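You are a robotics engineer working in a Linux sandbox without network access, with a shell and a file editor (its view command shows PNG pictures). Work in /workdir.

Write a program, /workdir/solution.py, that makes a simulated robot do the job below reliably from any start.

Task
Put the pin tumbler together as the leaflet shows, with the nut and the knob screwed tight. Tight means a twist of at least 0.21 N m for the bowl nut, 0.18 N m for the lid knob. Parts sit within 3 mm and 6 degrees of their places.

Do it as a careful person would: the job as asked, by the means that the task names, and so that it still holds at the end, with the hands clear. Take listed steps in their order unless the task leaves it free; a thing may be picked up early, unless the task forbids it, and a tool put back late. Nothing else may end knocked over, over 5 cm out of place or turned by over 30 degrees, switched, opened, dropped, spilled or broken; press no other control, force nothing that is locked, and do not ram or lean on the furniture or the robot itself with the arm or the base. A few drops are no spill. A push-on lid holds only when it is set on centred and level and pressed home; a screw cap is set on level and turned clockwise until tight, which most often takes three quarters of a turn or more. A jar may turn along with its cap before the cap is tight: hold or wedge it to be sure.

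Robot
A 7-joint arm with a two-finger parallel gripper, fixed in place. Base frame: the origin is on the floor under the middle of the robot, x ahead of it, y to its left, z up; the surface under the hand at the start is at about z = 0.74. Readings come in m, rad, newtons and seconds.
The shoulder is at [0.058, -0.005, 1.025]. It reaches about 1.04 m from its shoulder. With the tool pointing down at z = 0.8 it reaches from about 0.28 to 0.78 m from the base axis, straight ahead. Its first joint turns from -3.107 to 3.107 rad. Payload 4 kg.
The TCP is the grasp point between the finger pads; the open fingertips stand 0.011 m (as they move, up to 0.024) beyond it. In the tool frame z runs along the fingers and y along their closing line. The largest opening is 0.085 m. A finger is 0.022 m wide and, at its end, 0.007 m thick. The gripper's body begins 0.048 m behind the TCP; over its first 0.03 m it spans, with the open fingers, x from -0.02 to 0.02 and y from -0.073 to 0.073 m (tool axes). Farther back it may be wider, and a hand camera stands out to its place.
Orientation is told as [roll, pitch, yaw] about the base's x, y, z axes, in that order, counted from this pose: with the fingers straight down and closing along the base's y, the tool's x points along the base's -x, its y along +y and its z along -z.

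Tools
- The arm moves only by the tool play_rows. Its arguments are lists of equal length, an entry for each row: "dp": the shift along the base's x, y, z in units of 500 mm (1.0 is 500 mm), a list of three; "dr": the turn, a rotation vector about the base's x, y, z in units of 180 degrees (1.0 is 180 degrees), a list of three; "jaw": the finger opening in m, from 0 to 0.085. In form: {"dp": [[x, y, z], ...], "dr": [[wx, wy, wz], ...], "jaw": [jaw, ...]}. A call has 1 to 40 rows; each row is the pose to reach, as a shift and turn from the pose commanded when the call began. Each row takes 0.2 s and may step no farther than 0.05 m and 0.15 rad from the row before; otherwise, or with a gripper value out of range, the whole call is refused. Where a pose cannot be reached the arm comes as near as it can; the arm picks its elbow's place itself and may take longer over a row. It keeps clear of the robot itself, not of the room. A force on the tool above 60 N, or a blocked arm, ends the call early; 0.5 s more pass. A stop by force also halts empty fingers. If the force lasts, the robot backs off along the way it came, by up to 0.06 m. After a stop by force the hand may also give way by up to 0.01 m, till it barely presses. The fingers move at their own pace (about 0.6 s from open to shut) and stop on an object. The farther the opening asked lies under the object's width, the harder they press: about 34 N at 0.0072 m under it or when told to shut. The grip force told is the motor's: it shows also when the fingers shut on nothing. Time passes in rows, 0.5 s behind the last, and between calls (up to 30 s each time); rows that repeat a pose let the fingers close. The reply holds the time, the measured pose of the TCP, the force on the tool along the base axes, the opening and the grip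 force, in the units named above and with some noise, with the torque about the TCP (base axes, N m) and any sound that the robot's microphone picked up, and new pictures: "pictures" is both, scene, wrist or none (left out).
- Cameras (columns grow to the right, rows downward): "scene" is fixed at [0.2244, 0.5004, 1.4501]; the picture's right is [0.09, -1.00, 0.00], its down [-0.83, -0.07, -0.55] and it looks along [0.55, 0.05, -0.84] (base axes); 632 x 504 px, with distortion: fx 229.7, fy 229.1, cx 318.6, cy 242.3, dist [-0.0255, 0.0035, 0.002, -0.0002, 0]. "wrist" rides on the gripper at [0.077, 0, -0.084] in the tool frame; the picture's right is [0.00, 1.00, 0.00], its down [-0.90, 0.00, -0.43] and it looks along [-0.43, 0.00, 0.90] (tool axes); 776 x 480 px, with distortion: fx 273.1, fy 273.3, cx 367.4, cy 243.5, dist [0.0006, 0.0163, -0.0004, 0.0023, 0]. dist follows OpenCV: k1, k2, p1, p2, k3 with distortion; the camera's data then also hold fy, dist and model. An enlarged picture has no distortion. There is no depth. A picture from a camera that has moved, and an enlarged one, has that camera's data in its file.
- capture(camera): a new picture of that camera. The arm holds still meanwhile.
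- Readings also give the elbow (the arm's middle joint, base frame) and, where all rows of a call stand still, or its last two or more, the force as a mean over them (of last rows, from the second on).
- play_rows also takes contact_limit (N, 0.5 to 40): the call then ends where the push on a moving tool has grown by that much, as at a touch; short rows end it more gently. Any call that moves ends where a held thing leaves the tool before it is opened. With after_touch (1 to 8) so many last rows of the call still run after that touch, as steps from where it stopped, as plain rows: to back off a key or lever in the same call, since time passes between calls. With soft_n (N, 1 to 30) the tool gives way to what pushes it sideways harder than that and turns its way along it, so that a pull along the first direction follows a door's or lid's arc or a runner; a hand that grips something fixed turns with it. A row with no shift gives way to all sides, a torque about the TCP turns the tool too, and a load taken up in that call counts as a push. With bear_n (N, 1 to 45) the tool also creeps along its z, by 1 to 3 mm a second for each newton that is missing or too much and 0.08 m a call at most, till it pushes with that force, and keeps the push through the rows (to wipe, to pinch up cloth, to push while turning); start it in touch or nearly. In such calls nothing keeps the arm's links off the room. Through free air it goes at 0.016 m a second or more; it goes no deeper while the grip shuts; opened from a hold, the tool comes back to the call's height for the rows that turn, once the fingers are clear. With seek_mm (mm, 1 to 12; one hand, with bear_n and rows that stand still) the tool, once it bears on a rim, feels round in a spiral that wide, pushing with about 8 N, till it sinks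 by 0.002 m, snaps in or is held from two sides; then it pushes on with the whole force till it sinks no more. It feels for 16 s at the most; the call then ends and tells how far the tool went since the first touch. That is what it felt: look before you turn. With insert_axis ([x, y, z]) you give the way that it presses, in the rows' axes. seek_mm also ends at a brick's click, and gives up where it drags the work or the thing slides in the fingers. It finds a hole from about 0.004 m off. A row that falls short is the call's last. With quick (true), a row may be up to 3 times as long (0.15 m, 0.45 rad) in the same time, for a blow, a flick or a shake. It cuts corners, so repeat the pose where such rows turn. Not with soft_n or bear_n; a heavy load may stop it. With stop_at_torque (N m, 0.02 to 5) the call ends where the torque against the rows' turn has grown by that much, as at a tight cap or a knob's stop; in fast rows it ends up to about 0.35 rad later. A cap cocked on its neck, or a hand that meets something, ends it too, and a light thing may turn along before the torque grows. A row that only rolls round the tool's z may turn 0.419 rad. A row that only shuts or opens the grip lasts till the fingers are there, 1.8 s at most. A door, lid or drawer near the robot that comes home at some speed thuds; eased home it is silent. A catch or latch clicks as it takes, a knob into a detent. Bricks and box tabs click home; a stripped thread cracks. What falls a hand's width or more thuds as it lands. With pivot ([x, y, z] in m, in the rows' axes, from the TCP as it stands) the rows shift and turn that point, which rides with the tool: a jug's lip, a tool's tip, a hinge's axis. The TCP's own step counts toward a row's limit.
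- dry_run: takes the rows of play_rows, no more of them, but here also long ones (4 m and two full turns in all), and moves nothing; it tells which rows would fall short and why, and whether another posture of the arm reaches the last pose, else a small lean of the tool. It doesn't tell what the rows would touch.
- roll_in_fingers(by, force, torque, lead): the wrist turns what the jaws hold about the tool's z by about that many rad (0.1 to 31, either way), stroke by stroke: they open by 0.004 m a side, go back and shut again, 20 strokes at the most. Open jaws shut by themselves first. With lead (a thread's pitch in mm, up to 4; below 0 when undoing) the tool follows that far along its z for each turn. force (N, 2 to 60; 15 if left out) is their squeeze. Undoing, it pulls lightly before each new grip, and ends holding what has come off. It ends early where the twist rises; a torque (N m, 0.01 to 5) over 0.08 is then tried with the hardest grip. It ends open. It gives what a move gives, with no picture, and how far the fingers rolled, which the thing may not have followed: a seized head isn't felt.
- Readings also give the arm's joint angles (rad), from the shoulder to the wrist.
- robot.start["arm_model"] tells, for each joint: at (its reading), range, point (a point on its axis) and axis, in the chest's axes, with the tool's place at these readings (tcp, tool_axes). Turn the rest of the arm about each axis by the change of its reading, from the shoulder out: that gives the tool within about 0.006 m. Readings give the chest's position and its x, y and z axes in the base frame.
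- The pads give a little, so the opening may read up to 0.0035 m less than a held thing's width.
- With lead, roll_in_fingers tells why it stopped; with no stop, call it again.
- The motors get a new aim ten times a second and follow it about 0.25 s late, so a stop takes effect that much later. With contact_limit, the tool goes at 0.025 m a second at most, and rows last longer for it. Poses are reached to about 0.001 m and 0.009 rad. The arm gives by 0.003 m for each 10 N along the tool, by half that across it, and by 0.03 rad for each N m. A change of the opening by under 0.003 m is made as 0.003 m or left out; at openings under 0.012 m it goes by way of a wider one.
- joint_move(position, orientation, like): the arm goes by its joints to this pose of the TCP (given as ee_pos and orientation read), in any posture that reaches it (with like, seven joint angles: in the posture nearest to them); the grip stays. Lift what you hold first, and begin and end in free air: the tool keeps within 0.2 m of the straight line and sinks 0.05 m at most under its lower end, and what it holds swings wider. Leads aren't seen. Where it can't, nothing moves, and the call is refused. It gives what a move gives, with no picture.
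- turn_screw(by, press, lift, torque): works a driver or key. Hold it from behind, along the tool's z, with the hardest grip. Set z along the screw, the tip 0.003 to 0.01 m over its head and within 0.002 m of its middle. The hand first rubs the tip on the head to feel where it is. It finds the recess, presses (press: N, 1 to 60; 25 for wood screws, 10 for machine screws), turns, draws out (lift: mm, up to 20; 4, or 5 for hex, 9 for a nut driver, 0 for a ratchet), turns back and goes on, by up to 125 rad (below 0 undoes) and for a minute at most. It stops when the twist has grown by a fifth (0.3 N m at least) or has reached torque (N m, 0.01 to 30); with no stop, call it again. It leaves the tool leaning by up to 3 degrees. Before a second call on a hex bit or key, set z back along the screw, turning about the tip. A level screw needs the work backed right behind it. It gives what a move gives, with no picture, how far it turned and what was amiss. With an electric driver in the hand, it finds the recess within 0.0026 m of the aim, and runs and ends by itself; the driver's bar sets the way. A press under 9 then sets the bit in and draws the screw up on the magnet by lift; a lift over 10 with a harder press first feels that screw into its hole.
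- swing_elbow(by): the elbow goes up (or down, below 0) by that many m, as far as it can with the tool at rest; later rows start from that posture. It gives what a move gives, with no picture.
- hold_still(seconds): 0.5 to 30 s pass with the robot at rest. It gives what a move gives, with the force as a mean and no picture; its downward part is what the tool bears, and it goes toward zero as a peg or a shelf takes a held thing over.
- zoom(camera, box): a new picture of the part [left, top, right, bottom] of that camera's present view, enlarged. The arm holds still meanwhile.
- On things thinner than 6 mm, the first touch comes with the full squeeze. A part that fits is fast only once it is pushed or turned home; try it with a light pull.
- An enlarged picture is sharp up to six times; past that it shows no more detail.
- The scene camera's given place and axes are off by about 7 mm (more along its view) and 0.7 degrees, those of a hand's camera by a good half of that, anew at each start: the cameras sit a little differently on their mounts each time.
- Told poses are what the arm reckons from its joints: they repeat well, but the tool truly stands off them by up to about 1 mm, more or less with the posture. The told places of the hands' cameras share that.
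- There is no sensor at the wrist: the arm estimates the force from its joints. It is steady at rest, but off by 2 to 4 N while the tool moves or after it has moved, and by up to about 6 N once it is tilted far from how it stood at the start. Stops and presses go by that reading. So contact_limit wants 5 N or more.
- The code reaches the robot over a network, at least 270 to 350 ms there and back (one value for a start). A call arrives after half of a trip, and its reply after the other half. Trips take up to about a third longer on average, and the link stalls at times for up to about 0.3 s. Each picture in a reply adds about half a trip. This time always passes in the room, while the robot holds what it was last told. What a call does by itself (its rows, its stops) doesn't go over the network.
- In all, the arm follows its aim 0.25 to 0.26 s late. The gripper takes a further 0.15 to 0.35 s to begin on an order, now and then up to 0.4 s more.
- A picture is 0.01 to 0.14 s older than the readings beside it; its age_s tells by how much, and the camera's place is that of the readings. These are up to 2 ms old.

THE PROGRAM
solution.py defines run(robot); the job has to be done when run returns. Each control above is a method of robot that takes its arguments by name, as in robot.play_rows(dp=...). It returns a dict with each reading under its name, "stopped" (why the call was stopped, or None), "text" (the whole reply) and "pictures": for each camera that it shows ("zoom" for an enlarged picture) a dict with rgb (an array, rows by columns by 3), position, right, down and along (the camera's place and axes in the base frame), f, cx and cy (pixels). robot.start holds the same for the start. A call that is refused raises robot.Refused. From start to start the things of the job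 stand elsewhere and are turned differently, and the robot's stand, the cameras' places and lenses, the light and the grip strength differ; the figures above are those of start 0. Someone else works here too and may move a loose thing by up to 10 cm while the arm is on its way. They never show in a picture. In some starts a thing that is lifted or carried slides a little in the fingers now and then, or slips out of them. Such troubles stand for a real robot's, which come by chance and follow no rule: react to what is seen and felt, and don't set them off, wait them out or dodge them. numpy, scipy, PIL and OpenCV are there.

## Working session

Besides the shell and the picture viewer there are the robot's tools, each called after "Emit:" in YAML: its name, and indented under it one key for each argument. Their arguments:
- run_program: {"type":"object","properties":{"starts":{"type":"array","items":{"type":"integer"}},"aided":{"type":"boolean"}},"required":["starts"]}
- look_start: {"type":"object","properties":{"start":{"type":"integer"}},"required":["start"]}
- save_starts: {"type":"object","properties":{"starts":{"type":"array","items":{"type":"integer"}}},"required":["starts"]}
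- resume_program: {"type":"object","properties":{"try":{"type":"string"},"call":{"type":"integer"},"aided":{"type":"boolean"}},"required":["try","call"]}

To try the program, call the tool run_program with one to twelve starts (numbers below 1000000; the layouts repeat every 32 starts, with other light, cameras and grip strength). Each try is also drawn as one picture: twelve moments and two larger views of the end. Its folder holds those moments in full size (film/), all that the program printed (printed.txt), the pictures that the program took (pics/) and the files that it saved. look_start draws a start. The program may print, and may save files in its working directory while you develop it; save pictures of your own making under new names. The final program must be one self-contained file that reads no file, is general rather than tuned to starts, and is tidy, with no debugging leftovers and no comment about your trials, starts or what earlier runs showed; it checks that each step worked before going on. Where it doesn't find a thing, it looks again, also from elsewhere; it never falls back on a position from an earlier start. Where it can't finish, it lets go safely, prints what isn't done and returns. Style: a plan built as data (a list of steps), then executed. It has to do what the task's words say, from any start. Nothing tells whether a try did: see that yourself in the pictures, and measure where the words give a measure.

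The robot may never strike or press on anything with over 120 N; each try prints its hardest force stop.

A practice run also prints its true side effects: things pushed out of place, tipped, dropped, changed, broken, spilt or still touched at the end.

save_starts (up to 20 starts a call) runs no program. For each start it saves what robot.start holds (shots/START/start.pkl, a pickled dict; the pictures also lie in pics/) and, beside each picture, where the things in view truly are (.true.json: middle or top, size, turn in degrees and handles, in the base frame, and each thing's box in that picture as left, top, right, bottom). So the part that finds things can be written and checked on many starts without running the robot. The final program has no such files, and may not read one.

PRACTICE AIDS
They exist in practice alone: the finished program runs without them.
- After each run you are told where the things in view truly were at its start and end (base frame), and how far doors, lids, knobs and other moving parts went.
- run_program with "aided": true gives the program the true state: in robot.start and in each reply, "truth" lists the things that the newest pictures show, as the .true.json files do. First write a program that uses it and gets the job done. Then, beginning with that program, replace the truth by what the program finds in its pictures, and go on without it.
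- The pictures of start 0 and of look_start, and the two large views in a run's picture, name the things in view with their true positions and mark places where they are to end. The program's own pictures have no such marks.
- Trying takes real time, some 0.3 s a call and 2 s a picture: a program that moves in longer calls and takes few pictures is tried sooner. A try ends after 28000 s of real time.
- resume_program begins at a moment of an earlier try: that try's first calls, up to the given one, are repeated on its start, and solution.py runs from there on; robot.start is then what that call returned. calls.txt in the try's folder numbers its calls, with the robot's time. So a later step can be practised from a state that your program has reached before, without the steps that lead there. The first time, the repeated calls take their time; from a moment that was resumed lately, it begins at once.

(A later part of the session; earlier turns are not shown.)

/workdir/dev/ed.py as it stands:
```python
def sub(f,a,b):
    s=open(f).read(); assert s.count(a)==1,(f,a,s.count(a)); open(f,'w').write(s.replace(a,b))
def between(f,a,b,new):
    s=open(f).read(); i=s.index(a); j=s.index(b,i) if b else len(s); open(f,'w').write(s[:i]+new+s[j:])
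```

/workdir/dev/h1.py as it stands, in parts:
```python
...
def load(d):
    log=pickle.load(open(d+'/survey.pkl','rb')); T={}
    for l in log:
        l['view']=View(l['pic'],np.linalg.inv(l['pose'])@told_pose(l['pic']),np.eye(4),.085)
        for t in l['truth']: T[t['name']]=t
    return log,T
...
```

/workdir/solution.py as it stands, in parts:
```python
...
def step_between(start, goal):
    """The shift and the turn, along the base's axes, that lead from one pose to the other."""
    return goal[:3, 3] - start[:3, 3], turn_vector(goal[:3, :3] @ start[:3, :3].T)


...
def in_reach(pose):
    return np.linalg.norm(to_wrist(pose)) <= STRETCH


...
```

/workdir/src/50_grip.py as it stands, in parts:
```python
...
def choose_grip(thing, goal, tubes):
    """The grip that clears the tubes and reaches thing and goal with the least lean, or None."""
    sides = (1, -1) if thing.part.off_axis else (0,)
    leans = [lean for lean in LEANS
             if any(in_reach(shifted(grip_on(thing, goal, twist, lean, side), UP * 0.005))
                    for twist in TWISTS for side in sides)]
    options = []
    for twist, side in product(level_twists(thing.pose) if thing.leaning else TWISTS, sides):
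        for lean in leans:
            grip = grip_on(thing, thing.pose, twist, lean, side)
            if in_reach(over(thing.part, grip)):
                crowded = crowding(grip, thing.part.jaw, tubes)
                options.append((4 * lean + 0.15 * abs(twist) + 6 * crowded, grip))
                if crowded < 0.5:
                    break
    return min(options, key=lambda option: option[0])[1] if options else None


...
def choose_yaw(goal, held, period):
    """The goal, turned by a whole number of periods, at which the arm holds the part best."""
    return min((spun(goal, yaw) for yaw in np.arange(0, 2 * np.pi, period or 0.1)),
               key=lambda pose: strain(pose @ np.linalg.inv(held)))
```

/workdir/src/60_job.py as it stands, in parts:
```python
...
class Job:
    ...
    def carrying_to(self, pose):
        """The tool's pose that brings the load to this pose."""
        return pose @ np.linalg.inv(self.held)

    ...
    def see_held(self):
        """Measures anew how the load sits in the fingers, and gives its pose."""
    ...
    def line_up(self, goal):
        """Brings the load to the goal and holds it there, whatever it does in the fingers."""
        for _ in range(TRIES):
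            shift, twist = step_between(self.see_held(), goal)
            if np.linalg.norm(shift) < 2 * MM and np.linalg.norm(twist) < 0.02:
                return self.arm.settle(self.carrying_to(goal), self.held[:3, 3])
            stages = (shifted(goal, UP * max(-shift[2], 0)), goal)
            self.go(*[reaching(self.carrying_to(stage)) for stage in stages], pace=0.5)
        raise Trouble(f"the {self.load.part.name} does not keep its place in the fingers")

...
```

```bash
cd /workdir && awk '/STEP put motor deck/,/STEP put washer/' runs/022_start70/log.txt | cut -c1-230
```

```text
 189.9 STEP put motor deck
 192.4    arm [543.8 385.6 935.8] lean 0 tw 0.0 F [0.3, 0.8, -0.1] Tz 0.01 op 35.3 q [-0.5  0.4  1.4 -0.2] miss [-0.2  0.3 -0.4] 0.1 
 195.1    arm [260.8 461.4 936.1] lean 0 tw -0.0 F [0.6, 0.2, -0.3] Tz 0.14 op 28.0 q [-0.6  0.4  1.2 -0.3] miss [-0.3 -0.  -0.1] 0.2 
 196.2    arm [261.  461.2 930.9] lean 0 tw -0.0 F [-0.6, 0.3, -0.2] Tz 0.13 op 28.0 q [-0.6  0.4  1.2 -0.3] miss [-0.1 -0.2 -0.2] 0.2 
 196.2  measure #43 motor deck q 1.00 [260.7 461.6 740. ] yaw 20 tilt 0.0 off [-0.3  0.2  0. ] TRUE [260 462] foot 740 yaw -115 tilt 0
 200.1    arm [260.8 461.4 881.2] lean 0 tw -0.0 F [-0.7, -1.5, 0.9] Tz 0.22 op 28.0 q [-0.6  0.5  1.  -0.4] miss [ 0.1 -0.2  0.1] 0.2 
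 201.8    arm [261.1 462.2 881.1] lean 0 tw -0.0 F [-0.2, -0.2, 0.4] Tz 0.10 op 5.6 q [-0.6  0.5  1.  -0.4] miss [ 0.3  0.7 -0. ] 0.3 
 201.8  measure #44 motor deck q 0.99 [260.6 461.6 740. ] yaw 20 tilt 0.0 off [-0.1  0.1  0. ] TRUE [260 462] foot 740 yaw -115 tilt 0
 204.6    arm [260.9 461.1 995.9] lean 0 tw -0.0 F [0.6, -0.6, -0.2] Tz 0.07 op 0.0 q [-0.7  0.4  1.3 -0.3] miss [  0.   -0.6 -14.4] 0.2 stopped in row 5: the held thing left the tool; the commanded pose is now the measured one
 204.6 TROUBLE the motor deck has slipped out of the fingers
 207.4    arm [ 520.5  422.2 1029.6] lean 25 tw -0.0 F [0.9, -0.7, -0.8] Tz 0.29 op 85.1 q [-0.5  0.4  0.9 -0.3] miss [ 0.4 -0.2 -0.8] 0.1 
 207.4  measure #45 base q 0.91 [544.9 444.6 740. ] yaw 0 tilt 0.0 off [ 0.2 -0.2  0. ] TRUE [544 446] foot 740 yaw -45 tilt 0
 207.4  SEARCH #47 motor deck at [260.6 461.6 740. ]
 211.5    arm [ 312.1  348.2 1030.7] lean 26 tw 0.0 F [1.1, -0.6, -0.3] Tz 0.06 op 85.1 q [-0.7  0.1  0.7 -0.1] miss [-0.7 -0.8  0.3] 0.4 
 214.4    arm [ 142.6  423.4 1030.1] lean 25 tw -0.0 F [1.3, -0.7, -0.3] Tz 0.45 op 85.1 q [-0.9  0.1  0.7 -0.1] miss [ 0.1  0.4 -0.3] 0.1 
 214.4  SIGHT motor deck q 1.00 [261.4 462.9 740. ] yaw 20 tilt 0.0 mid [261.4 462.9 815.5] TRUE [261 464] foot 740 yaw -116 tilt 0
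 231.4    arm [261.  463.2 935.8] lean 0 tw 0.0 F [0.9, -1.6, 0.3] Tz 0.13 op 28.0 q [-0.7  0.4  1.2 -0.3] miss [-0.4  0.3 -0.4] 0.3 
 232.5    arm [261.5 462.6 930.5] lean 0 tw 0.0 F [0.6, -1.8, -0.6] Tz 0.24 op 28.0 q [-0.7  0.4  1.2 -0.3] miss [ 0.1 -0.3 -0.6] 0.3 
 232.5  measure #48 motor deck q 1.00 [261.4 462.9 740. ] yaw 20 tilt 0.0 off [-0.  0.  0.] TRUE [261 464] foot 740 yaw -116 tilt 0
 236.4    arm [261.1 462.3 881.1] lean 0 tw -0.0 F [-0.1, -0.1, 0.5] Tz 0.19 op 28.0 q [-0.6  0.5  1.1 -0.4] miss [-0.3 -0.6  0. ] 0.3 
 238.3    arm [261.3 463.2 881.1] lean 0 tw -0.0 F [-0.3, -0.4, 0.6] Tz 0.11 op 5.6 q [-0.6  0.5  1.1 -0.4] miss [0.  0.5 0. ] 0.2 
 238.3  measure #49 motor deck q 0.99 [261.2 463.  740. ] yaw 20 tilt 0.0 off [-0.2  0.   0. ] TRUE [261 464] foot 740 yaw -116 tilt 0
 241.3    arm [ 261.2  462.9 1010.8] lean 0 tw -0.0 F [0.1, 0.2, -4.7] Tz -0.06 op 5.6 q [-0.7  0.4  1.4 -0.3] miss [-0.1  0.   0.6] 0.1 
 245.2    arm [ 545.1  444.5 1011.3] lean 0 tw 0.1 F [0.1, 0.2, -6.4] Tz 0.19 op 5.6 q [-0.5  0.4  1.8 -0. ] miss [ 0.3 -0.6  1.2] 0.2 
 245.2  held #50 motor deck q 0.98 [547.  445.3 870. ] yaw -0 tilt 1.1 change(tool) [2.  0.3 0.2] [-0.1  1.   0.7] TRUE [545 445] foot 868 yaw -136 tilt 1
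 248.4    arm [545.  445.1 965.5] lean 1 tw 0.1 F [0.7, 0.2, -5.4] Tz 0.20 op 5.6 q [-0.5  0.5  1.7 -0.1] miss [-0.1 -0.3 -0.8] 0.3 
 248.4  held #51 motor deck q 0.99 [543.3 444.3 824.2] yaw -0 tilt 0.6 change(tool) [-0.7 -0.3  0. ] [ 0.2 -0.3  0.1] TRUE [544 445] foot 824 yaw -135 tilt 1
 251.0    arm [546.1 445.2 966.7] lean 1 tw 0.1 F [0.4, 0.4, -4.9] Tz 0.14 op 5.6 q [-0.5  0.5  1.7 -0. ] miss [ 0.1 -0.5  0.6] 0.1 
 254.0    arm [545.9 445.8 941.4] lean 1 tw 0.1 F [-0.2, 0.3, -1.9] Tz 0.18 op 5.6 q [-0.5  0.5  1.6 -0.1] miss [-0.2  0.2  8.5] 0.1 stopped in row 9: the force on the tool changed by as much as was asked; the commanded pose now l
 254.0  held #52 motor deck q 0.99 [545.4 445.2 800. ] yaw -0 tilt 0.0 change(tool) [0.8 0.7 0. ] [-0.3  0.3  0.1] TRUE [545 446] foot 800 yaw -135 tilt 0
 258.0    arm [546.1 445.8 940.3] lean 1 tw 0.1 F [0.2, 0.5, 0.8] Tz 0.24 op 28.0 q [-0.5  0.5  1.6 -0.1] miss [ 0.2  0.  -1.1] 0.0 
 259.8    arm [545.8 446.  990.6] lean 1 tw 0.1 F [0.3, -1.2, -0.8] Tz 0.08 op 28.0 q [-0.5  0.5  1.8 -0. ] miss [-0.2  0.2 -0.5] 0.1 
 259.8  measure #53 motor deck q 0.99 [545.5 445.1 800.1] yaw -0 tilt 0.0 off [0.9 0.2 0.1] TRUE [545 446] foot 800 yaw -135 tilt 0
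 259.8 STEP put bowl
 262.0    arm [546.  445.8 995.8] lean 1 tw 0.1 F [0.8, -1.3, -1.4] Tz 0.12 op 28.0 q [-0.5  0.5  1.8 -0. ] miss [ 0.1 -0.1 -0.7] 0.0 
 264.6    arm [462.8 586.6 996.3] lean 8 tw 0.1 F [1.1, -0.4, -0.1] Tz 0.13 op 28.0 q [-0.5  0.5  1.6  0. ] miss [0.2 0.4 0.1] 0.3 
 266.7    arm [462.9 585.5 859.4] lean 0 tw 0.1 F [0.7, -0.8, 0.5] Tz 0.15 op 28.0 q [-0.5  0.5  1.6  0. ] miss [ 0.3 -0.7 -0.7] 0.5 
 266.7  measure #54 bowl q 0.99 [387.1 625.2 740. ] yaw 0 tilt 0.0 off [-1.8  0.3  0. ] TRUE [388 626] foot 740 yaw -42 tilt 0
 270.2    arm [461.  586.9 817.4] lean 0 tw 0.1 F [0.7, -0.2, -0.4] Tz 0.18 op 28.0 q [-0.5  0.5  1.5  0. ] miss [ 0.2  0.4 -0.7] 0.2 
 272.1    arm [461.4 586.9 818. ] lean 0 tw 0.1 F [1.9, -1.5, 0.5] Tz 0.26 op 2.1 q [-0.5  0.5  1.5  0. ] miss [0.6 0.3 0.1] 0.1 
 272.1 MOVED tumbler bowl [0.388, 0.626, 0.782] -42.0 -> [0.386, 0.621, 0.782] -39.0 tilt 0
 272.1  measure #55 bowl q 0.99 [386.1 620.5 740. ] yaw 0 tilt 0.0 off [-1.  -4.7  0. ] TRUE [386 621] foot 740 yaw -39 tilt 0
 275.6    arm [ 461.   586.7 1061.6] lean 12 tw 0.1 F [0.3, -0.6, -2.7] Tz 0.00 op 2.4 q [-0.5  0.5  1.7  0. ] miss [-0.   0.  -0.4] 0.3 
 278.8    arm [ 589.4  375.5 1061.2] lean 2 tw -0.1 F [-0.2, 0.4, -3.0] Tz 0.22 op 2.4 q [-0.5  0.4  1.9 -0.2] miss [-0.3  0.1 -0.8] 0.3 
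 278.8  held #56 bowl q 0.99 [551.8 443.9 962.9] yaw -34 tilt 4.7 change(tool) [ 1.5  4.2 20.2] [-3.2  1.3  0.1] TRUE [549 445] foot 954 yaw -73 tilt 5
 281.6    arm [ 591.3  375.3 1049.2] lean 4 tw -0.1 F [0.7, -0.1, -2.4] Tz 0.12 op 2.4 q [-0.5  0.4  1.8 -0.2] miss [0.4 0.4 0.6] 0.4 
 281.6  held #57 bowl q 0.98 [549.8 448.1 955.9] yaw -34 tilt 2.6 change(tool) [-0.   0.4  0.1] [-0.2 -0.   0. ] TRUE [548 448] foot 951 yaw -73 tilt 3
 284.0    arm [ 591.1  375.1 1048.7] lean 4 tw -0.1 F [0.7, 0.2, -2.7] Tz 0.05 op 2.4 q [-0.5  0.4  1.8 -0.2] miss [0.2 0.3 0.3] 0.4 
 284.0  held #58 bowl q 0.98 [549.6 447.7 955.3] yaw -34 tilt 2.6 change(tool) [-0.   0.1  0.1] [-0.1 -0.   0. ] TRUE [548 447] foot 950 yaw -73 tilt 3
 286.2    arm [ 591.4  374.9 1048.6] lean 4 tw -0.1 F [0.8, 0.2, -2.8] Tz 0.11 op 2.4 q [-0.5  0.4  1.8 -0.2] miss [0.5 0.1 0.2] 0.4 
 286.2  held #59 bowl q 0.99 [548.7 447.3 955.5] yaw -33 tilt 2.4 change(tool) [0.  0.  0.2] [-0.1  0.   0. ] TRUE [547 447] foot 951 yaw -72 tilt 2
 288.9    arm [ 590.6  374.9 1048.3] lean 4 tw -0.1 F [0.4, -0.6, -2.0] Tz 0.02 op 2.4 q [-0.5  0.4  1.8 -0.2] miss [-0.3  0.1 -0.2] 0.4 
 288.9 TROUBLE the bowl does not keep its place in the fingers
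 290.4    arm [ 591.1  374.4 1080.1] lean 6 tw -0.1 F [0.9, -0.3, -3.7] Tz 0.23 op 2.4 q [-0.5  0.4  1.8 -0.2] miss [ 0.3 -0.4 -0.4] 0.2 
 293.6    arm [ 465.4  591.3 1083. ] lean 16 tw 0.1 F [0.4, -0.3, -1.6] Tz 0.05 op 2.4 q [-0.5  0.4  1.7  0.1] miss [-0.3 -0.1 -0.4] 0.2 
 295.9    arm [465.4 592.  876.1] lean 4 tw 0.1 F [-1.0, 0.0, -1.6] Tz 0.09 op 2.4 q [-0.6  0.5  1.6  0.1] miss [-0.3  0.6  0.6] 0.1 
 299.4    arm [468.9 591.2 833.9] lean 4 tw 0.1 F [3.4, -0.2, 7.2] Tz 0.14 op 2.1 q [-0.5  0.5  1.5  0. ] miss [ 3.3 -0.4  8. ] 0.3 
 301.5    arm [469.4 590.9 834. ] lean 4 tw 0.1 F [0.0, -0.6, 0.4] Tz 0.08 op 28.0 q [-0.5  0.5  1.5  0. ] miss [ 0.5 -0.3  0.1] 0.3 
 303.4    arm [465.2 591.5 868.3] lean 4 tw 0.1 F [0.7, -0.1, 0.4] Tz 0.21 op 28.0 q [-0.5  0.5  1.6  0.1] miss [-3.8  0.4 -7.6] 0.3 
 305.5    arm [465.4 591.1 996.5] lean 9 tw 0.1 F [0.7, -0.3, 0.5] Tz 0.15 op 28.0 q [-0.5  0.4  1.7  0.1] miss [ 0.2 -0.4 -0.6] 0.2 
 308.4    arm [ 521.3  422.5 1030. ] lean 25 tw 0.0 F [-0.2, -0.2, 0.3] Tz 0.03 op 85.1 q [-0.6  0.4  0.9 -0.3] miss [ 0.4 -0.1 -0.4] 0.3 
 308.4 MOVED tumbler bowl [0.547, 0.447, 0.997] -72.0 -> [0.392, 0.63, 0.782] -39.0 tilt 0
 308.4  measure #60 motor deck q 1.00 [545.7 445.  800. ] yaw -0 tilt 0.0 off [ 0.1 -0.1  0. ] TRUE [545 446] foot 800 yaw -135 tilt 0
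 308.4  SEARCH #62 bowl at [395.7 629.7 739.6]
 311.2    arm [ 440.4  511.8 1029.9] lean 25 tw -0.0 F [0.8, -2.3, -1.1] Tz 0.39 op 85.1 q [-0.6  0.4  0.9 -0.3] miss [-0.   0.  -0.5] 0.1 
 314.1    arm [ 273.1  600.9 1029.8] lean 25 tw -0.0 F [1.8, -1.1, -0.5] Tz 0.31 op 85.1 q [-0.7  0.5  0.9 -0.4] miss [ 0.4 -0.3 -0.6] 0.4 
 314.1  SIGHT bowl q 0.99 [392.5 629.1 740. ] yaw -0 tilt 0.0 mid [392.5 629.1 782. ] TRUE [392 630] foot 740 yaw -39 tilt 0
 339.1    arm [462.2 582.4 878.3] lean 0 tw 0.0 F [-0.6, -1.0, 0.8] Tz 0.19 op 28.3 q [-0.5  0.5  1.6 -0.1] miss [ 0.4 -0.7  0.1] 0.2 
 340.6    arm [461.9 582.7 860.5] lean 0 tw 0.0 F [0.2, 0.5, -0.4] Tz 0.12 op 28.3 q [-0.5  0.4  1.6 -0.1] miss [ 0.1 -0.4  0.4] 0.2 
 340.6  measure #63 bowl q 0.99 [391.6 629.1 740. ] yaw -0 tilt 0.0 off [-0.9 -0.1  0. ] TRUE [392 630] foot 740 yaw -39 tilt 0
 344.0    arm [461.1 582.8 818. ] lean 0 tw 0.0 F [0.0, -0.4, 0.4] Tz -0.05 op 28.3 q [-0.5  0.4  1.5 -0.1] miss [ 0.2 -0.2 -0.1] 0.2 
 345.8    arm [460.5 582.8 818.2] lean 0 tw 0.0 F [-1.4, -1.3, 1.5] Tz 0.10 op 2.8 q [-0.5  0.4  1.5 -0.1] miss [-0.5 -0.2  0.1] 0.3 
 345.8  measure #64 bowl q 0.97 [393.4 631.4 740. ] yaw -0 tilt 0.0 off [1.8 2.4 0. ] TRUE [393 632] foot 740 yaw -42 tilt 0
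 349.0    arm [ 461.5  582.9 1042.6] lean 11 tw 0.0 F [0.4, -0.5, 0.7] Tz 0.30 op 0.0 q [-0.5  0.4  1.6 -0.1] miss [  0.7  -0.  -19.9] 1.5 heard: thud | stopped in row 9: the held thing left the tool; the commanded pose is now the
 349.0 TROUBLE the bowl has slipped out of the fingers
 351.6    arm [ 520.6  422.1 1030.1] lean 25 tw -0.0 F [0.4, -0.5, -0.3] Tz 0.29 op 85.1 q [-0.5  0.3  0.9 -0.2] miss [-0.3 -0.4 -0.2] 0.1 
 351.6 MOVED tumbler bowl [0.393, 0.632, 0.782] -42.0 -> [0.402, 0.64, 0.782] -42.0 tilt 0
 351.6  measure #65 motor deck q 1.00 [545.7 445.2 800. ] yaw -0 tilt 0.0 off [0.2 0.1 0. ] TRUE [545 446] foot 800 yaw -135 tilt 0
 351.6  SEARCH #67 bowl at [393.4 631.4 740. ]
 354.3    arm [ 438.9  513.7 1030.2] lean 25 tw -0.0 F [0.1, -0.9, 0.5] Tz 0.22 op 85.1 q [-0.5  0.4  0.9 -0.3] miss [ 0.2  0.  -0.2] 0.4 
 357.1    arm [ 270.3  602.5 1030.4] lean 25 tw 0.0 F [0.6, -1.7, -1.1] Tz 0.27 op 85.1 q [-0.6  0.4  0.9 -0.3] miss [-0.3  0.1  0. ] 0.2 
 357.1  SIGHT bowl q 0.99 [402.3 639.1 740. ] yaw -0 tilt 0.0 mid [402.3 639.1 782. ] TRUE [402 640] foot 740 yaw -42 tilt 0
 381.5    arm [321.8 662.9 869.2] lean 1 tw 0.1 F [0.7, -0.2, -1.1] Tz 0.07 op 28.3 q [-0.5  0.4  1.6  0. ] miss [-0.8 -0.1  0. ] 0.4 
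 382.6    arm [322.6 663.2 861.1] lean 0 tw 0.1 F [0.5, 0.0, -0.1] Tz 0.10 op 28.3 q [-0.5  0.4  1.6  0. ] miss [-0.   0.2  1. ] 0.2 
 382.6  measure #68 bowl q 0.99 [402.2 639.6 740. ] yaw -0 tilt 0.0 off [-0.1  0.5  0. ] TRUE [402 640] foot 740 yaw -42 tilt 0
 386.0    arm [323.  663.  817.1] lean 0 tw 0.1 F [-0.2, -0.4, 0.8] Tz 0.07 op 28.3 q [-0.5  0.4  1.5 -0. ] miss [ 0.5 -0.6 -1. ] 0.1 
 387.7    arm [322.9 663.7 817.8] lean 0 tw 0.1 F [0.5, 0.7, 0.6] Tz 0.18 op 3.8 q [-0.5  0.4  1.5 -0. ] miss [ 0.2  0.3 -0. ] 0.3 
 387.7  measure #69 bowl q 0.91 [402.4 638.8 740. ] yaw -0 tilt 0.0 off [ 0.2 -0.8  0. ] TRUE [402 639] foot 740 yaw -43 tilt 0
 391.3    arm [ 322.5  663.6 1062. ] lean 14 tw 0.1 F [0.6, -0.7, -3.5] Tz 0.20 op 3.5 q [-0.5  0.5  1.6 -0. ] miss [-0.2  0.1 -0.1] 0.3 
 394.4    arm [ 476.2  491.1 1061.6] lean 1 tw 0.1 F [-0.4, 1.0, -2.2] Tz 0.15 op 3.5 q [-0.5  0.4  1.9  0. ] miss [-0.1 -0.3 -0.2] 0.2 
 394.4  held #70 bowl q 0.97 [545.5 446.2 983.3] yaw -17 tilt 1.4 change(tool) [-0.3 -0.9  0.7] [ 0.6  0.  -0. ] TRUE [545 446] foot 980 yaw -60 tilt 1
 397.1    arm [ 477.2  491.4 1033.5] lean 1 tw 0.1 F [0.7, -0.3, -1.4] Tz 0.20 op 3.5 q [-0.5  0.4  1.8  0. ] miss [ 0.6 -0.3  0.9] 0.3 
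 397.1  held #71 bowl q 0.97 [546.  445.  955.6] yaw -16 tilt 0.2 change(tool) [-0.2 -0.1  0.1] [ 0.1 -0.1 -0. ] TRUE [545 445] foot 955 yaw -59 tilt 0
 405.9    arm [476.4 492.4 909.7] lean 1 tw 0.1 F [-0.5, -0.7, -1.8] Tz 0.10 op 3.5 q [-0.5  0.4  1.4 -0.1] miss [-0.4  0.8  8.4] 0.2 stopped in row 33: the force on the tool changed by as much as was asked; the commanded pose now
 405.9  held #72 bowl q 0.92 [545.3 445.6 832.2] yaw -16 tilt 0.1 change(tool) [-0.3  0.1 -0.3] [-0.1 -0.2 -0. ] TRUE [545 446] foot 832 yaw -60 tilt 0
 408.6    arm [476.5 492.1 909.4] lean 1 tw 0.1 F [0.8, 0.0, -0.5] Tz -0.02 op 28.0 q [-0.5  0.4  1.4 -0.1] miss [ 0.1 -0.3 -0.3] 0.1 
 410.5    arm [476.2 491.5 951.5] lean 1 tw 0.1 F [-0.2, -0.4, -0.1] Tz 0.04 op 28.0 q [-0.5  0.4  1.5 -0. ] miss [-0.2 -0.8 -0.1] 0.1 
 410.5  measure #73 bowl q 0.98 [546.2 445.6 832.2] yaw -16 tilt 0.0 off [0.7 0.5 0.2] TRUE [546 446] foot 832 yaw -60 tilt 0
 410.5 STEP put washer
```

```bash
cd /workdir && python3 - <<'E'
exec(open('dev/ed.py').read())
sub('src/50_grip.py','UP * 0.005))\n                    for twist','UP * 0.012))\n                    for twist')
sub('src/60_job.py','''            shift, twist = step_between(self.see_held(), goal)
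''','''            pose = self.see_held()
            if self.load.part.off_axis and not in_reach(self.carrying_to(goal)):
                goal = choose_yaw(goal, self.held, 0)
            shift, twist = step_between(pose, goal)
''')
E
cat src/*.py dev/log.py > solution.py; grep -h -A12 -E "STEP put (washer|nut|lid|motor)" runs/022_start*/log.txt | grep -E "op (5\.|3[0-9]\.)" | grep -oE "lean [0-9]+" | sort | uniq -c | sort -k3 -n | tr '\n' ' '
```

```text
    177 lean 0      12 lean 1       4 lean 3       1 lean 4      14 lean 6       1 lean 8       3 lean 9       1 lean 11       3 lean 12       1 lean 13       4 lean 14       1 lean 15       1 lean 16       7 lean 17       1 lean 19       3 lean 20       1 lean 21       5 lean 26       1 lean 29       1 lean 32 
```

Emit:
run_program:
  starts: [76,77,78,79,96,97,98,99,100,101,102,103]
  aided: true

```text
start 76: the program ran to its end; ended at 814 s after 274 calls; force stops 0; side effects: none; picture: runs/023_start76/film.png
truly, at the start (base frame, m): coil spring middle [0.52, 0.239, 0.767], turned -39.0 degrees; coil spring middle [0.551, 0.213, 0.767], turned -39.0 degrees; coil spring middle [0.582, 0.188, 0.767], turned -39.0 degrees; coil spring middle [0.613, 0.163, 0.767], turned -39.0 degrees; motor deck middle [0.311, 0.469, 0.815], turned 121.0 degrees; tumbler bowl middle [0.486, 0.62, 0.782], turned -86.0 degrees; thick washer middle [0.648, 0.135, 0.756], turned -39.0 degrees; tumbler lid middle [0.833, 0.276, 0.751], turned -52.0 degrees; bowl nut middle [0.699, 0.094, 0.753], turned -39.0 degrees; lid knob middle [0.843, 0.069, 0.75], turned 0.0 degrees
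truly, at the end (base frame, m): coil spring middle [0.614, 0.434, 0.809], turned 61.0 degrees; coil spring middle [0.556, 0.374, 0.809], turned 21.0 degrees; coil spring middle [0.616, 0.316, 0.809], turned 28.0 degrees; motor deck middle [0.615, 0.375, 0.875], turned 136.0 degrees; tumbler bowl middle [0.615, 0.375, 0.874], turned -121.0 degrees; thick washer middle [0.615, 0.375, 0.896], turned 19.0 degrees; tumbler lid middle [0.615, 0.375, 0.921], turned -33.0 degrees; bowl nut middle [0.615, 0.375, 0.904], turned 9.0 degrees; lid knob middle [0.615, 0.375, 0.942], turned -18.0 degrees; spring board middle [0.617, 0.16, 0.749], turned -39.0 degrees; tumbler base middle [0.615, 0.375, 0.771], turned -45.0 degrees
put spring 2: the spring has slipped out of the fingers
put spring 3: the spring has slipped out of the fingers
The pin tumbler is put together.

start 77: the program ran to its end; ended at 799 s after 279 calls; force stops 0; side effects: none; picture: runs/023_start77/film.png
truly, at the start (base frame, m): coil spring middle [0.534, 0.204, 0.767], turned -44.0 degrees; coil spring middle [0.563, 0.176, 0.767], turned -44.0 degrees; coil spring middle [0.592, 0.149, 0.767], turned -44.0 degrees; coil spring middle [0.621, 0.121, 0.767], turned -44.0 degrees; motor deck middle [0.327, 0.496, 0.815], turned 179.0 degrees; tumbler bowl middle [0.524, 0.796, 0.782], turned 64.0 degrees; thick washer middle [0.653, 0.09, 0.756], turned -44.0 degrees; tumbler lid middle [0.749, 0.263, 0.751], turned -11.0 degrees; bowl nut middle [0.7, 0.045, 0.753], turned -44.0 degrees; lid knob middle [0.824, 0.082, 0.75], turned -52.0 degrees; spring board middle [0.624, 0.118, 0.749], turned -44.0 degrees
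truly, at the end (base frame, m): coil spring middle [0.52, 0.41, 0.809], turned 44.0 degrees; coil spring middle [0.58, 0.351, 0.809], turned -23.0 degrees; motor deck middle [0.58, 0.41, 0.875], turned 136.0 degrees; tumbler bowl middle [0.579, 0.411, 0.874], turned 59.0 degrees; thick washer middle [0.579, 0.411, 0.896], turned 24.0 degrees; tumbler lid middle [0.579, 0.41, 0.921], turned 7.0 degrees; bowl nut middle [0.58, 0.41, 0.904], turned 11.0 degrees; lid knob middle [0.58, 0.41, 0.942], turned -58.0 degrees; spring board middle [0.624, 0.118, 0.749], turned -44.0 degrees; tumbler base middle [0.58, 0.41, 0.771], turned -45.0 degrees
put spring 4: the spring has slipped out of the fingers
The pin tumbler is put together.

start 78: the program ran to its end; ended at 771 s after 269 calls; force stops 0; side effects: none; picture: runs/023_start78/film.png
truly, at the start (base frame, m): coil spring middle [0.57, 0.127, 0.767], turned -41.0 degrees; coil spring middle [0.6, 0.101, 0.767], turned -41.0 degrees; coil spring middle [0.63, 0.074, 0.767], turned -41.0 degrees; coil spring middle [0.66, 0.048, 0.767], turned -41.0 degrees; motor deck middle [0.285, 0.401, 0.815], turned -5.0 degrees; tumbler bowl middle [0.457, 0.573, 0.782], turned -134.0 degrees; thick washer middle [0.694, 0.018, 0.756], turned -41.0 degrees; tumbler lid middle [0.743, 0.218, 0.751], turned -47.0 degrees; bowl nut middle [0.743, -0.025, 0.753], turned -41.0 degrees; lid knob middle [0.876, 0.119, 0.75], turned -141.0 degrees; tumbler base middle [0.58, 0.34, 0.771], turned -45.0 degrees
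truly, at the end (base frame, m): coil spring middle [0.58, 0.28, 0.809], turned 28.0 degrees; motor deck middle [0.58, 0.34, 0.875], turned -44.0 degrees; tumbler bowl middle [0.58, 0.339, 0.874], turned -162.0 degrees; thick washer middle [0.58, 0.339, 0.896], turned 18.0 degrees; tumbler lid middle [0.581, 0.34, 0.921], turned -29.0 degrees; bowl nut middle [0.58, 0.34, 0.904], turned 7.0 degrees; lid knob middle [0.58, 0.34, 0.942], turned -156.0 degrees; spring board middle [0.664, 0.045, 0.749], turned -41.0 degrees; tumbler base middle [0.58, 0.34, 0.771], turned -45.0 degrees
The pin tumbler is put together.

start 79: the program ran to its end; ended at 765 s after 256 calls; force stops 0; side effects: none; picture: runs/023_start79/film.png
truly, at the start (base frame, m): coil spring middle [0.371, 0.222, 0.767], turned -42.0 degrees; coil spring middle [0.401, 0.195, 0.767], turned -42.0 degrees; coil spring middle [0.43, 0.169, 0.767], turned -42.0 degrees; coil spring middle [0.46, 0.142, 0.767], turned -42.0 degrees; motor deck middle [0.193, 0.415, 0.815], turned -132.0 degrees; tumbler bowl middle [0.341, 0.562, 0.782], turned -37.0 degrees; thick washer middle [0.494, 0.112, 0.756], turned -42.0 degrees; tumbler lid middle [0.608, 0.231, 0.751], turned 135.0 degrees; bowl nut middle [0.542, 0.068, 0.753], turned -42.0 degrees; lid knob middle [0.711, 0.091, 0.75], turned -142.0 degrees; tumbler base middle [0.474, 0.375, 0.771], turned -45.0 degrees; spring board middle [0.464, 0.138, 0.749], turned -42.0 degrees
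truly, at the end (base frame, m): coil spring middle [0.533, 0.376, 0.809], turned 36.0 degrees; coil spring middle [0.474, 0.316, 0.809], turned 43.0 degrees; motor deck middle [0.474, 0.375, 0.875], turned -134.0 degrees; tumbler bowl middle [0.474, 0.375, 0.874], turned -69.0 degrees; thick washer middle [0.473, 0.375, 0.896], turned 24.0 degrees; tumbler lid middle [0.474, 0.375, 0.921], turned 155.0 degrees; bowl nut middle [0.474, 0.375, 0.904], turned 21.0 degrees; lid knob middle [0.474, 0.375, 0.942], turned -160.0 degrees; spring board middle [0.464, 0.138, 0.749], turned -42.0 degrees; tumbler base middle [0.474, 0.375, 0.771], turned -45.0 degrees
The pin tumbler is put together.

start 96: the program ran to its end; ended at 772 s after 262 calls; force stops 0; side effects: none; picture: runs/023_start96/film.png
truly, at the start (base frame, m): coil spring middle [0.471, 0.234, 0.767], turned -43.0 degrees; coil spring middle [0.5, 0.207, 0.767], turned -43.0 degrees; coil spring middle [0.529, 0.179, 0.767], turned -43.0 degrees; coil spring middle [0.559, 0.152, 0.767], turned -43.0 degrees; motor deck middle [0.26, 0.455, 0.815], turned -10.0 degrees; tumbler bowl middle [0.424, 0.661, 0.782], turned -6.0 degrees; thick washer middle [0.592, 0.122, 0.756], turned -43.0 degrees; tumbler lid middle [0.705, 0.235, 0.751], turned -47.0 degrees; bowl nut middle [0.64, 0.077, 0.753], turned -43.0 degrees; lid knob middle [0.757, 0.022, 0.75], turned 5.0 degrees; tumbler base middle [0.544, 0.375, 0.771], turned -45.0 degrees
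truly, at the end (base frame, m): coil spring middle [0.485, 0.374, 0.809], turned 44.0 degrees; coil spring middle [0.545, 0.316, 0.809], turned 27.0 degrees; motor deck middle [0.544, 0.375, 0.875], turned -44.0 degrees; tumbler bowl middle [0.544, 0.375, 0.874], turned -55.0 degrees; thick washer middle [0.544, 0.376, 0.896], turned 24.0 degrees; tumbler lid middle [0.544, 0.376, 0.921], turned -28.0 degrees; bowl nut middle [0.544, 0.375, 0.904], turned 14.0 degrees; lid knob middle [0.544, 0.375, 0.942], turned -2.0 degrees; spring board middle [0.562, 0.149, 0.749], turned -43.0 degrees; tumbler base middle [0.544, 0.375, 0.771], turned -45.0 degrees
The pin tumbler is put together.

start 97: the program ran to its end; ended at 758 s after 254 calls; force stops 0; side effects: none; picture: runs/023_start97/film.png
truly, at the start (base frame, m): coil spring middle [0.458, 0.219, 0.767], turned -49.0 degrees; coil spring middle [0.484, 0.188, 0.767], turned -49.0 degrees; coil spring middle [0.511, 0.158, 0.767], turned -49.0 degrees; coil spring middle [0.537, 0.128, 0.767], turned -49.0 degrees; motor deck middle [0.238, 0.517, 0.815], turned -24.0 degrees; tumbler bowl middle [0.316, 0.743, 0.782], turned -131.0 degrees; thick washer middle [0.566, 0.094, 0.756], turned -49.0 degrees; tumbler lid middle [0.689, 0.359, 0.751], turned -62.0 degrees; bowl nut middle [0.609, 0.045, 0.753], turned -49.0 degrees; lid knob middle [0.593, 0.183, 0.75], turned -115.0 degrees; spring board middle [0.54, 0.124, 0.749], turned -49.0 degrees
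truly, at the end (base frame, m): coil spring middle [0.533, 0.446, 0.809], turned 43.0 degrees; coil spring middle [0.474, 0.386, 0.809], turned 42.0 degrees; motor deck middle [0.474, 0.446, 0.875], turned -44.0 degrees; tumbler bowl middle [0.474, 0.446, 0.874], turned 153.0 degrees; thick washer middle [0.474, 0.446, 0.896], turned 35.0 degrees; tumbler lid middle [0.474, 0.446, 0.921], turned -43.0 degrees; bowl nut middle [0.474, 0.446, 0.904], turned 18.0 degrees; lid knob middle [0.474, 0.446, 0.942], turned -134.0 degrees; spring board middle [0.54, 0.124, 0.749], turned -49.0 degrees
The pin tumbler is put together.

start 98: the program ran to its end; ended at 742 s after 254 calls; force stops 0; side effects: none; picture: runs/023_start98/film.png
truly, at the start (base frame, m): coil spring middle [0.41, 0.18, 0.767], turned -42.0 degrees; coil spring middle [0.44, 0.153, 0.767], turned -42.0 degrees; coil spring middle [0.47, 0.127, 0.767], turned -42.0 degrees; coil spring middle [0.5, 0.1, 0.767], turned -42.0 degrees; motor deck middle [0.203, 0.481, 0.815], turned -155.0 degrees; tumbler bowl middle [0.303, 0.705, 0.782], turned 124.0 degrees; thick washer middle [0.534, 0.07, 0.756], turned -42.0 degrees; tumbler lid middle [0.687, 0.217, 0.751], turned -175.0 degrees; bowl nut middle [0.582, 0.027, 0.753], turned -42.0 degrees; lid knob middle [0.827, 0.065, 0.75], turned -79.0 degrees; spring board middle [0.504, 0.097, 0.749], turned -42.0 degrees; tumbler base middle [0.474, 0.375, 0.771], turned -45.0 degrees
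truly, at the end (base frame, m): coil spring middle [0.533, 0.375, 0.809], turned 44.0 degrees; coil spring middle [0.414, 0.376, 0.809], turned 44.0 degrees; coil spring middle [0.473, 0.315, 0.809], turned 49.0 degrees; motor deck middle [0.474, 0.375, 0.875], turned 135.0 degrees; tumbler bowl middle [0.473, 0.376, 0.874], turned 112.0 degrees; thick washer middle [0.474, 0.376, 0.896], turned 25.0 degrees; tumbler lid middle [0.474, 0.376, 0.921], turned -150.0 degrees; bowl nut middle [0.474, 0.375, 0.904], turned 13.0 degrees; lid knob middle [0.474, 0.375, 0.942], turned -81.0 degrees; spring board middle [0.504, 0.097, 0.749], turned -42.0 degrees; tumbler base middle [0.474, 0.375, 0.771], turned -45.0 degrees
The pin tumbler is put together.

start 99: the program ran to its end; ended at 1119 s after 498 calls; force stops 0; side effects: none; picture: runs/023_start99/film.png
truly, at the start (base frame, m): coil spring middle [0.402, 0.229, 0.767], turned -44.0 degrees; coil spring middle [0.431, 0.201, 0.767], turned -44.0 degrees; coil spring middle [0.459, 0.174, 0.767], turned -44.0 degrees; coil spring middle [0.488, 0.146, 0.767], turned -44.0 degrees; motor deck middle [0.155, 0.52, 0.815], turned 36.0 degrees; tumbler bowl middle [0.347, 0.784, 0.782], turned -40.0 degrees; thick washer middle [0.52, 0.114, 0.756], turned -44.0 degrees; tumbler lid middle [0.642, 0.248, 0.751], turned 16.0 degrees; bowl nut middle [0.567, 0.069, 0.753], turned -44.0 degrees; lid knob middle [0.769, 0.094, 0.75], turned -85.0 degrees; tumbler base middle [0.438, 0.41, 0.771], turned -45.0 degrees
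truly, at the end (base frame, m): coil spring middle [0.402, 0.229, 0.767], turned -44.0 degrees; coil spring middle [0.431, 0.201, 0.767], turned -44.0 degrees; coil spring middle [0.459, 0.174, 0.767], turned -44.0 degrees; coil spring middle [0.488, 0.146, 0.767], turned -44.0 degrees; motor deck middle [0.155, 0.52, 0.815], turned 36.0 degrees; tumbler bowl middle [0.347, 0.784, 0.782], turned -40.0 degrees; thick washer middle [0.52, 0.114, 0.756], turned -44.0 degrees; tumbler lid middle [0.642, 0.248, 0.751], turned 16.0 degrees; bowl nut middle [0.567, 0.069, 0.753], turned -44.0 degrees; lid knob middle [0.769, 0.094, 0.75], turned -85.0 degrees; spring board middle [0.491, 0.142, 0.749], turned -44.0 degrees
calibrate base: the base is nowhere to be seen
calibrate base: the base is nowhere to be seen
calibrate base: the base is nowhere to be seen
calibrate base: the base is nowhere to be seen
calibrate base: the base is nowhere to be seen
calibrate base: the base is nowhere to be seen
calibrate base: the base is nowhere to be seen
calibrate base: the base is nowhere to be seen
calibrate base: the base is nowhere to be seen
calibrate base: the base is nowhere to be seen
Not done: calibrate base, find motor deck, find bowl, find lid, find lid knob, find board, put spring 1, put spring 2, put spring 3, put spring 4, put motor deck, put bowl, put washer, put nut, tighten nut, put lid, put lid knob, tighten lid knob

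start 100: the program ran to its end; ended at 781 s after 290 calls; force stops 0; side effects: none; picture: runs/023_start100/film.png
truly, at the start (base frame, m): coil spring middle [0.516, 0.124, 0.767], turned -38.0 degrees; coil spring middle [0.548, 0.099, 0.767], turned -38.0 degrees; coil spring middle [0.58, 0.075, 0.767], turned -38.0 degrees; coil spring middle [0.611, 0.05, 0.767], turned -38.0 degrees; motor deck middle [0.312, 0.406, 0.815], turned -132.0 degrees; tumbler bowl middle [0.374, 0.675, 0.782], turned 2.0 degrees; thick washer middle [0.647, 0.023, 0.756], turned -38.0 degrees; tumbler lid middle [0.717, 0.179, 0.751], turned -53.0 degrees; bowl nut middle [0.698, -0.017, 0.753], turned -38.0 degrees; lid knob middle [0.849, 0.084, 0.75], turned -178.0 degrees; tumbler base middle [0.544, 0.375, 0.771], turned -45.0 degrees
truly, at the end (base frame, m): coil spring middle [0.544, 0.434, 0.809], turned 43.0 degrees; coil spring middle [0.485, 0.375, 0.809], turned 42.0 degrees; coil spring middle [0.544, 0.316, 0.809], turned 26.0 degrees; motor deck middle [0.544, 0.375, 0.875], turned -134.0 degrees; tumbler bowl middle [0.544, 0.376, 0.874], turned -2.0 degrees; thick washer middle [0.544, 0.376, 0.896], turned 23.0 degrees; tumbler lid middle [0.544, 0.376, 0.921], turned -28.0 degrees; bowl nut middle [0.544, 0.375, 0.904], turned 6.0 degrees; lid knob middle [0.544, 0.375, 0.942], turned 169.0 degrees; spring board middle [0.615, 0.047, 0.749], turned -38.0 degrees; tumbler base middle [0.544, 0.375, 0.771], turned -45.0 degrees
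The pin tumbler is put together.

start 101: the program ran to its end; ended at 849 s after 275 calls; force stops 0; side effects: none; picture: runs/023_start101/film.png
truly, at the start (base frame, m): coil spring middle [0.452, 0.276, 0.767], turned -53.0 degrees; coil spring middle [0.476, 0.244, 0.767], turned -53.0 degrees; coil spring middle [0.5, 0.213, 0.767], turned -53.0 degrees; coil spring middle [0.525, 0.181, 0.767], turned -53.0 degrees; motor deck middle [0.259, 0.48, 0.815], turned 170.0 degrees; tumbler bowl middle [0.398, 0.766, 0.782], turned -4.0 degrees; thick washer middle [0.552, 0.145, 0.756], turned -53.0 degrees; tumbler lid middle [0.697, 0.274, 0.751], turned -125.0 degrees; bowl nut middle [0.591, 0.093, 0.753], turned -53.0 degrees; lid knob middle [0.718, 0.09, 0.75], turned 72.0 degrees; tumbler base middle [0.509, 0.41, 0.771], turned -45.0 degrees
truly, at the end (base frame, m): coil spring middle [0.568, 0.41, 0.809], turned -129.0 degrees; coil spring middle [0.45, 0.411, 0.809], turned 44.0 degrees; coil spring middle [0.508, 0.351, 0.809], turned 42.0 degrees; motor deck middle [0.509, 0.411, 0.875], turned 135.0 degrees; tumbler bowl middle [0.509, 0.411, 0.874], turned -8.0 degrees; thick washer middle [0.51, 0.411, 0.896], turned 23.0 degrees; tumbler lid middle [0.51, 0.41, 0.921], turned -107.0 degrees; bowl nut middle [0.509, 0.411, 0.904], turned 17.0 degrees; lid knob middle [0.509, 0.411, 0.942], turned 68.0 degrees; spring board middle [0.528, 0.177, 0.749], turned -53.0 degrees; tumbler base middle [0.509, 0.41, 0.771], turned -45.0 degrees
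put nut: the bowl nut has slipped out of the fingers
The pin tumbler is put together.

start 102: the program ran to its end; ended at 757 s after 259 calls; force stops 0; side effects: none; picture: runs/023_start102/film.png
truly, at the start (base frame, m): coil spring middle [0.527, 0.202, 0.767], turned -46.0 degrees; coil spring middle [0.555, 0.174, 0.767], turned -46.0 degrees; coil spring middle [0.583, 0.145, 0.767], turned -46.0 degrees; coil spring middle [0.611, 0.117, 0.767], turned -46.0 degrees; motor deck middle [0.26, 0.462, 0.815], turned -115.0 degrees; tumbler bowl middle [0.388, 0.626, 0.782], turned -42.0 degrees; thick washer middle [0.643, 0.084, 0.756], turned -46.0 degrees; tumbler lid middle [0.734, 0.32, 0.751], turned 138.0 degrees; bowl nut middle [0.688, 0.038, 0.753], turned -46.0 degrees; lid knob middle [0.876, 0.18, 0.75], turned 107.0 degrees; tumbler base middle [0.544, 0.446, 0.771], turned -45.0 degrees
truly, at the end (base frame, m): coil spring middle [0.604, 0.446, 0.809], turned 45.0 degrees; coil spring middle [0.485, 0.445, 0.809], turned 45.0 degrees; coil spring middle [0.545, 0.386, 0.809], turned 43.0 degrees; motor deck middle [0.544, 0.446, 0.875], turned -134.0 degrees; tumbler bowl middle [0.544, 0.445, 0.874], turned -72.0 degrees; thick washer middle [0.544, 0.446, 0.896], turned 29.0 degrees; tumbler lid middle [0.545, 0.445, 0.921], turned 155.0 degrees; bowl nut middle [0.544, 0.446, 0.904], turned 17.0 degrees; lid knob middle [0.544, 0.446, 0.942], turned 86.0 degrees; spring board middle [0.615, 0.113, 0.749], turned -46.0 degrees
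The pin tumbler is put together.

start 103: the program ran to its end; ended at 980 s after 408 calls; force stops 0; side effects: none; picture: runs/023_start103/film.png
truly, at the start (base frame, m): coil spring middle [0.545, 0.131, 0.767], turned -51.0 degrees; coil spring middle [0.57, 0.1, 0.767], turned -51.0 degrees; coil spring middle [0.595, 0.069, 0.767], turned -51.0 degrees; coil spring middle [0.621, 0.038, 0.767], turned -51.0 degrees; motor deck middle [0.315, 0.401, 0.815], turned -135.0 degrees; tumbler bowl middle [0.443, 0.555, 0.782], turned -45.0 degrees; thick washer middle [0.649, 0.003, 0.756], turned -51.0 degrees; tumbler lid middle [0.789, 0.188, 0.751], turned -162.0 degrees; bowl nut middle [0.69, -0.047, 0.753], turned -51.0 degrees; lid knob middle [0.917, 0.056, 0.75], turned 162.0 degrees; spring board middle [0.624, 0.034, 0.749], turned -51.0 degrees; tumbler base middle [0.58, 0.34, 0.771], turned -45.0 degrees
truly, at the end (base frame, m): coil spring middle [0.58, 0.399, 0.809], turned 44.0 degrees; coil spring middle [0.52, 0.34, 0.809], turned 43.0 degrees; coil spring middle [0.58, 0.28, 0.809], turned 25.0 degrees; motor deck middle [0.58, 0.339, 0.875], turned -135.0 degrees; tumbler bowl middle [0.58, 0.339, 0.874], turned -74.0 degrees; thick washer middle [0.58, 0.34, 0.896], turned 18.0 degrees; tumbler lid middle [0.579, 0.339, 0.921], turned -143.0 degrees; bowl nut middle [0.58, 0.339, 0.904], turned 4.0 degrees; lid knob middle [0.58, 0.339, 0.942], turned 135.0 degrees; spring board middle [0.624, 0.034, 0.749], turned -51.0 degrees; tumbler base middle [0.58, 0.34, 0.771], turned -45.0 degrees
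put lid knob: the lid knob does not go down to its place
put lid knob: the lid knob does not go down to its place
The pin tumbler is put together.
```

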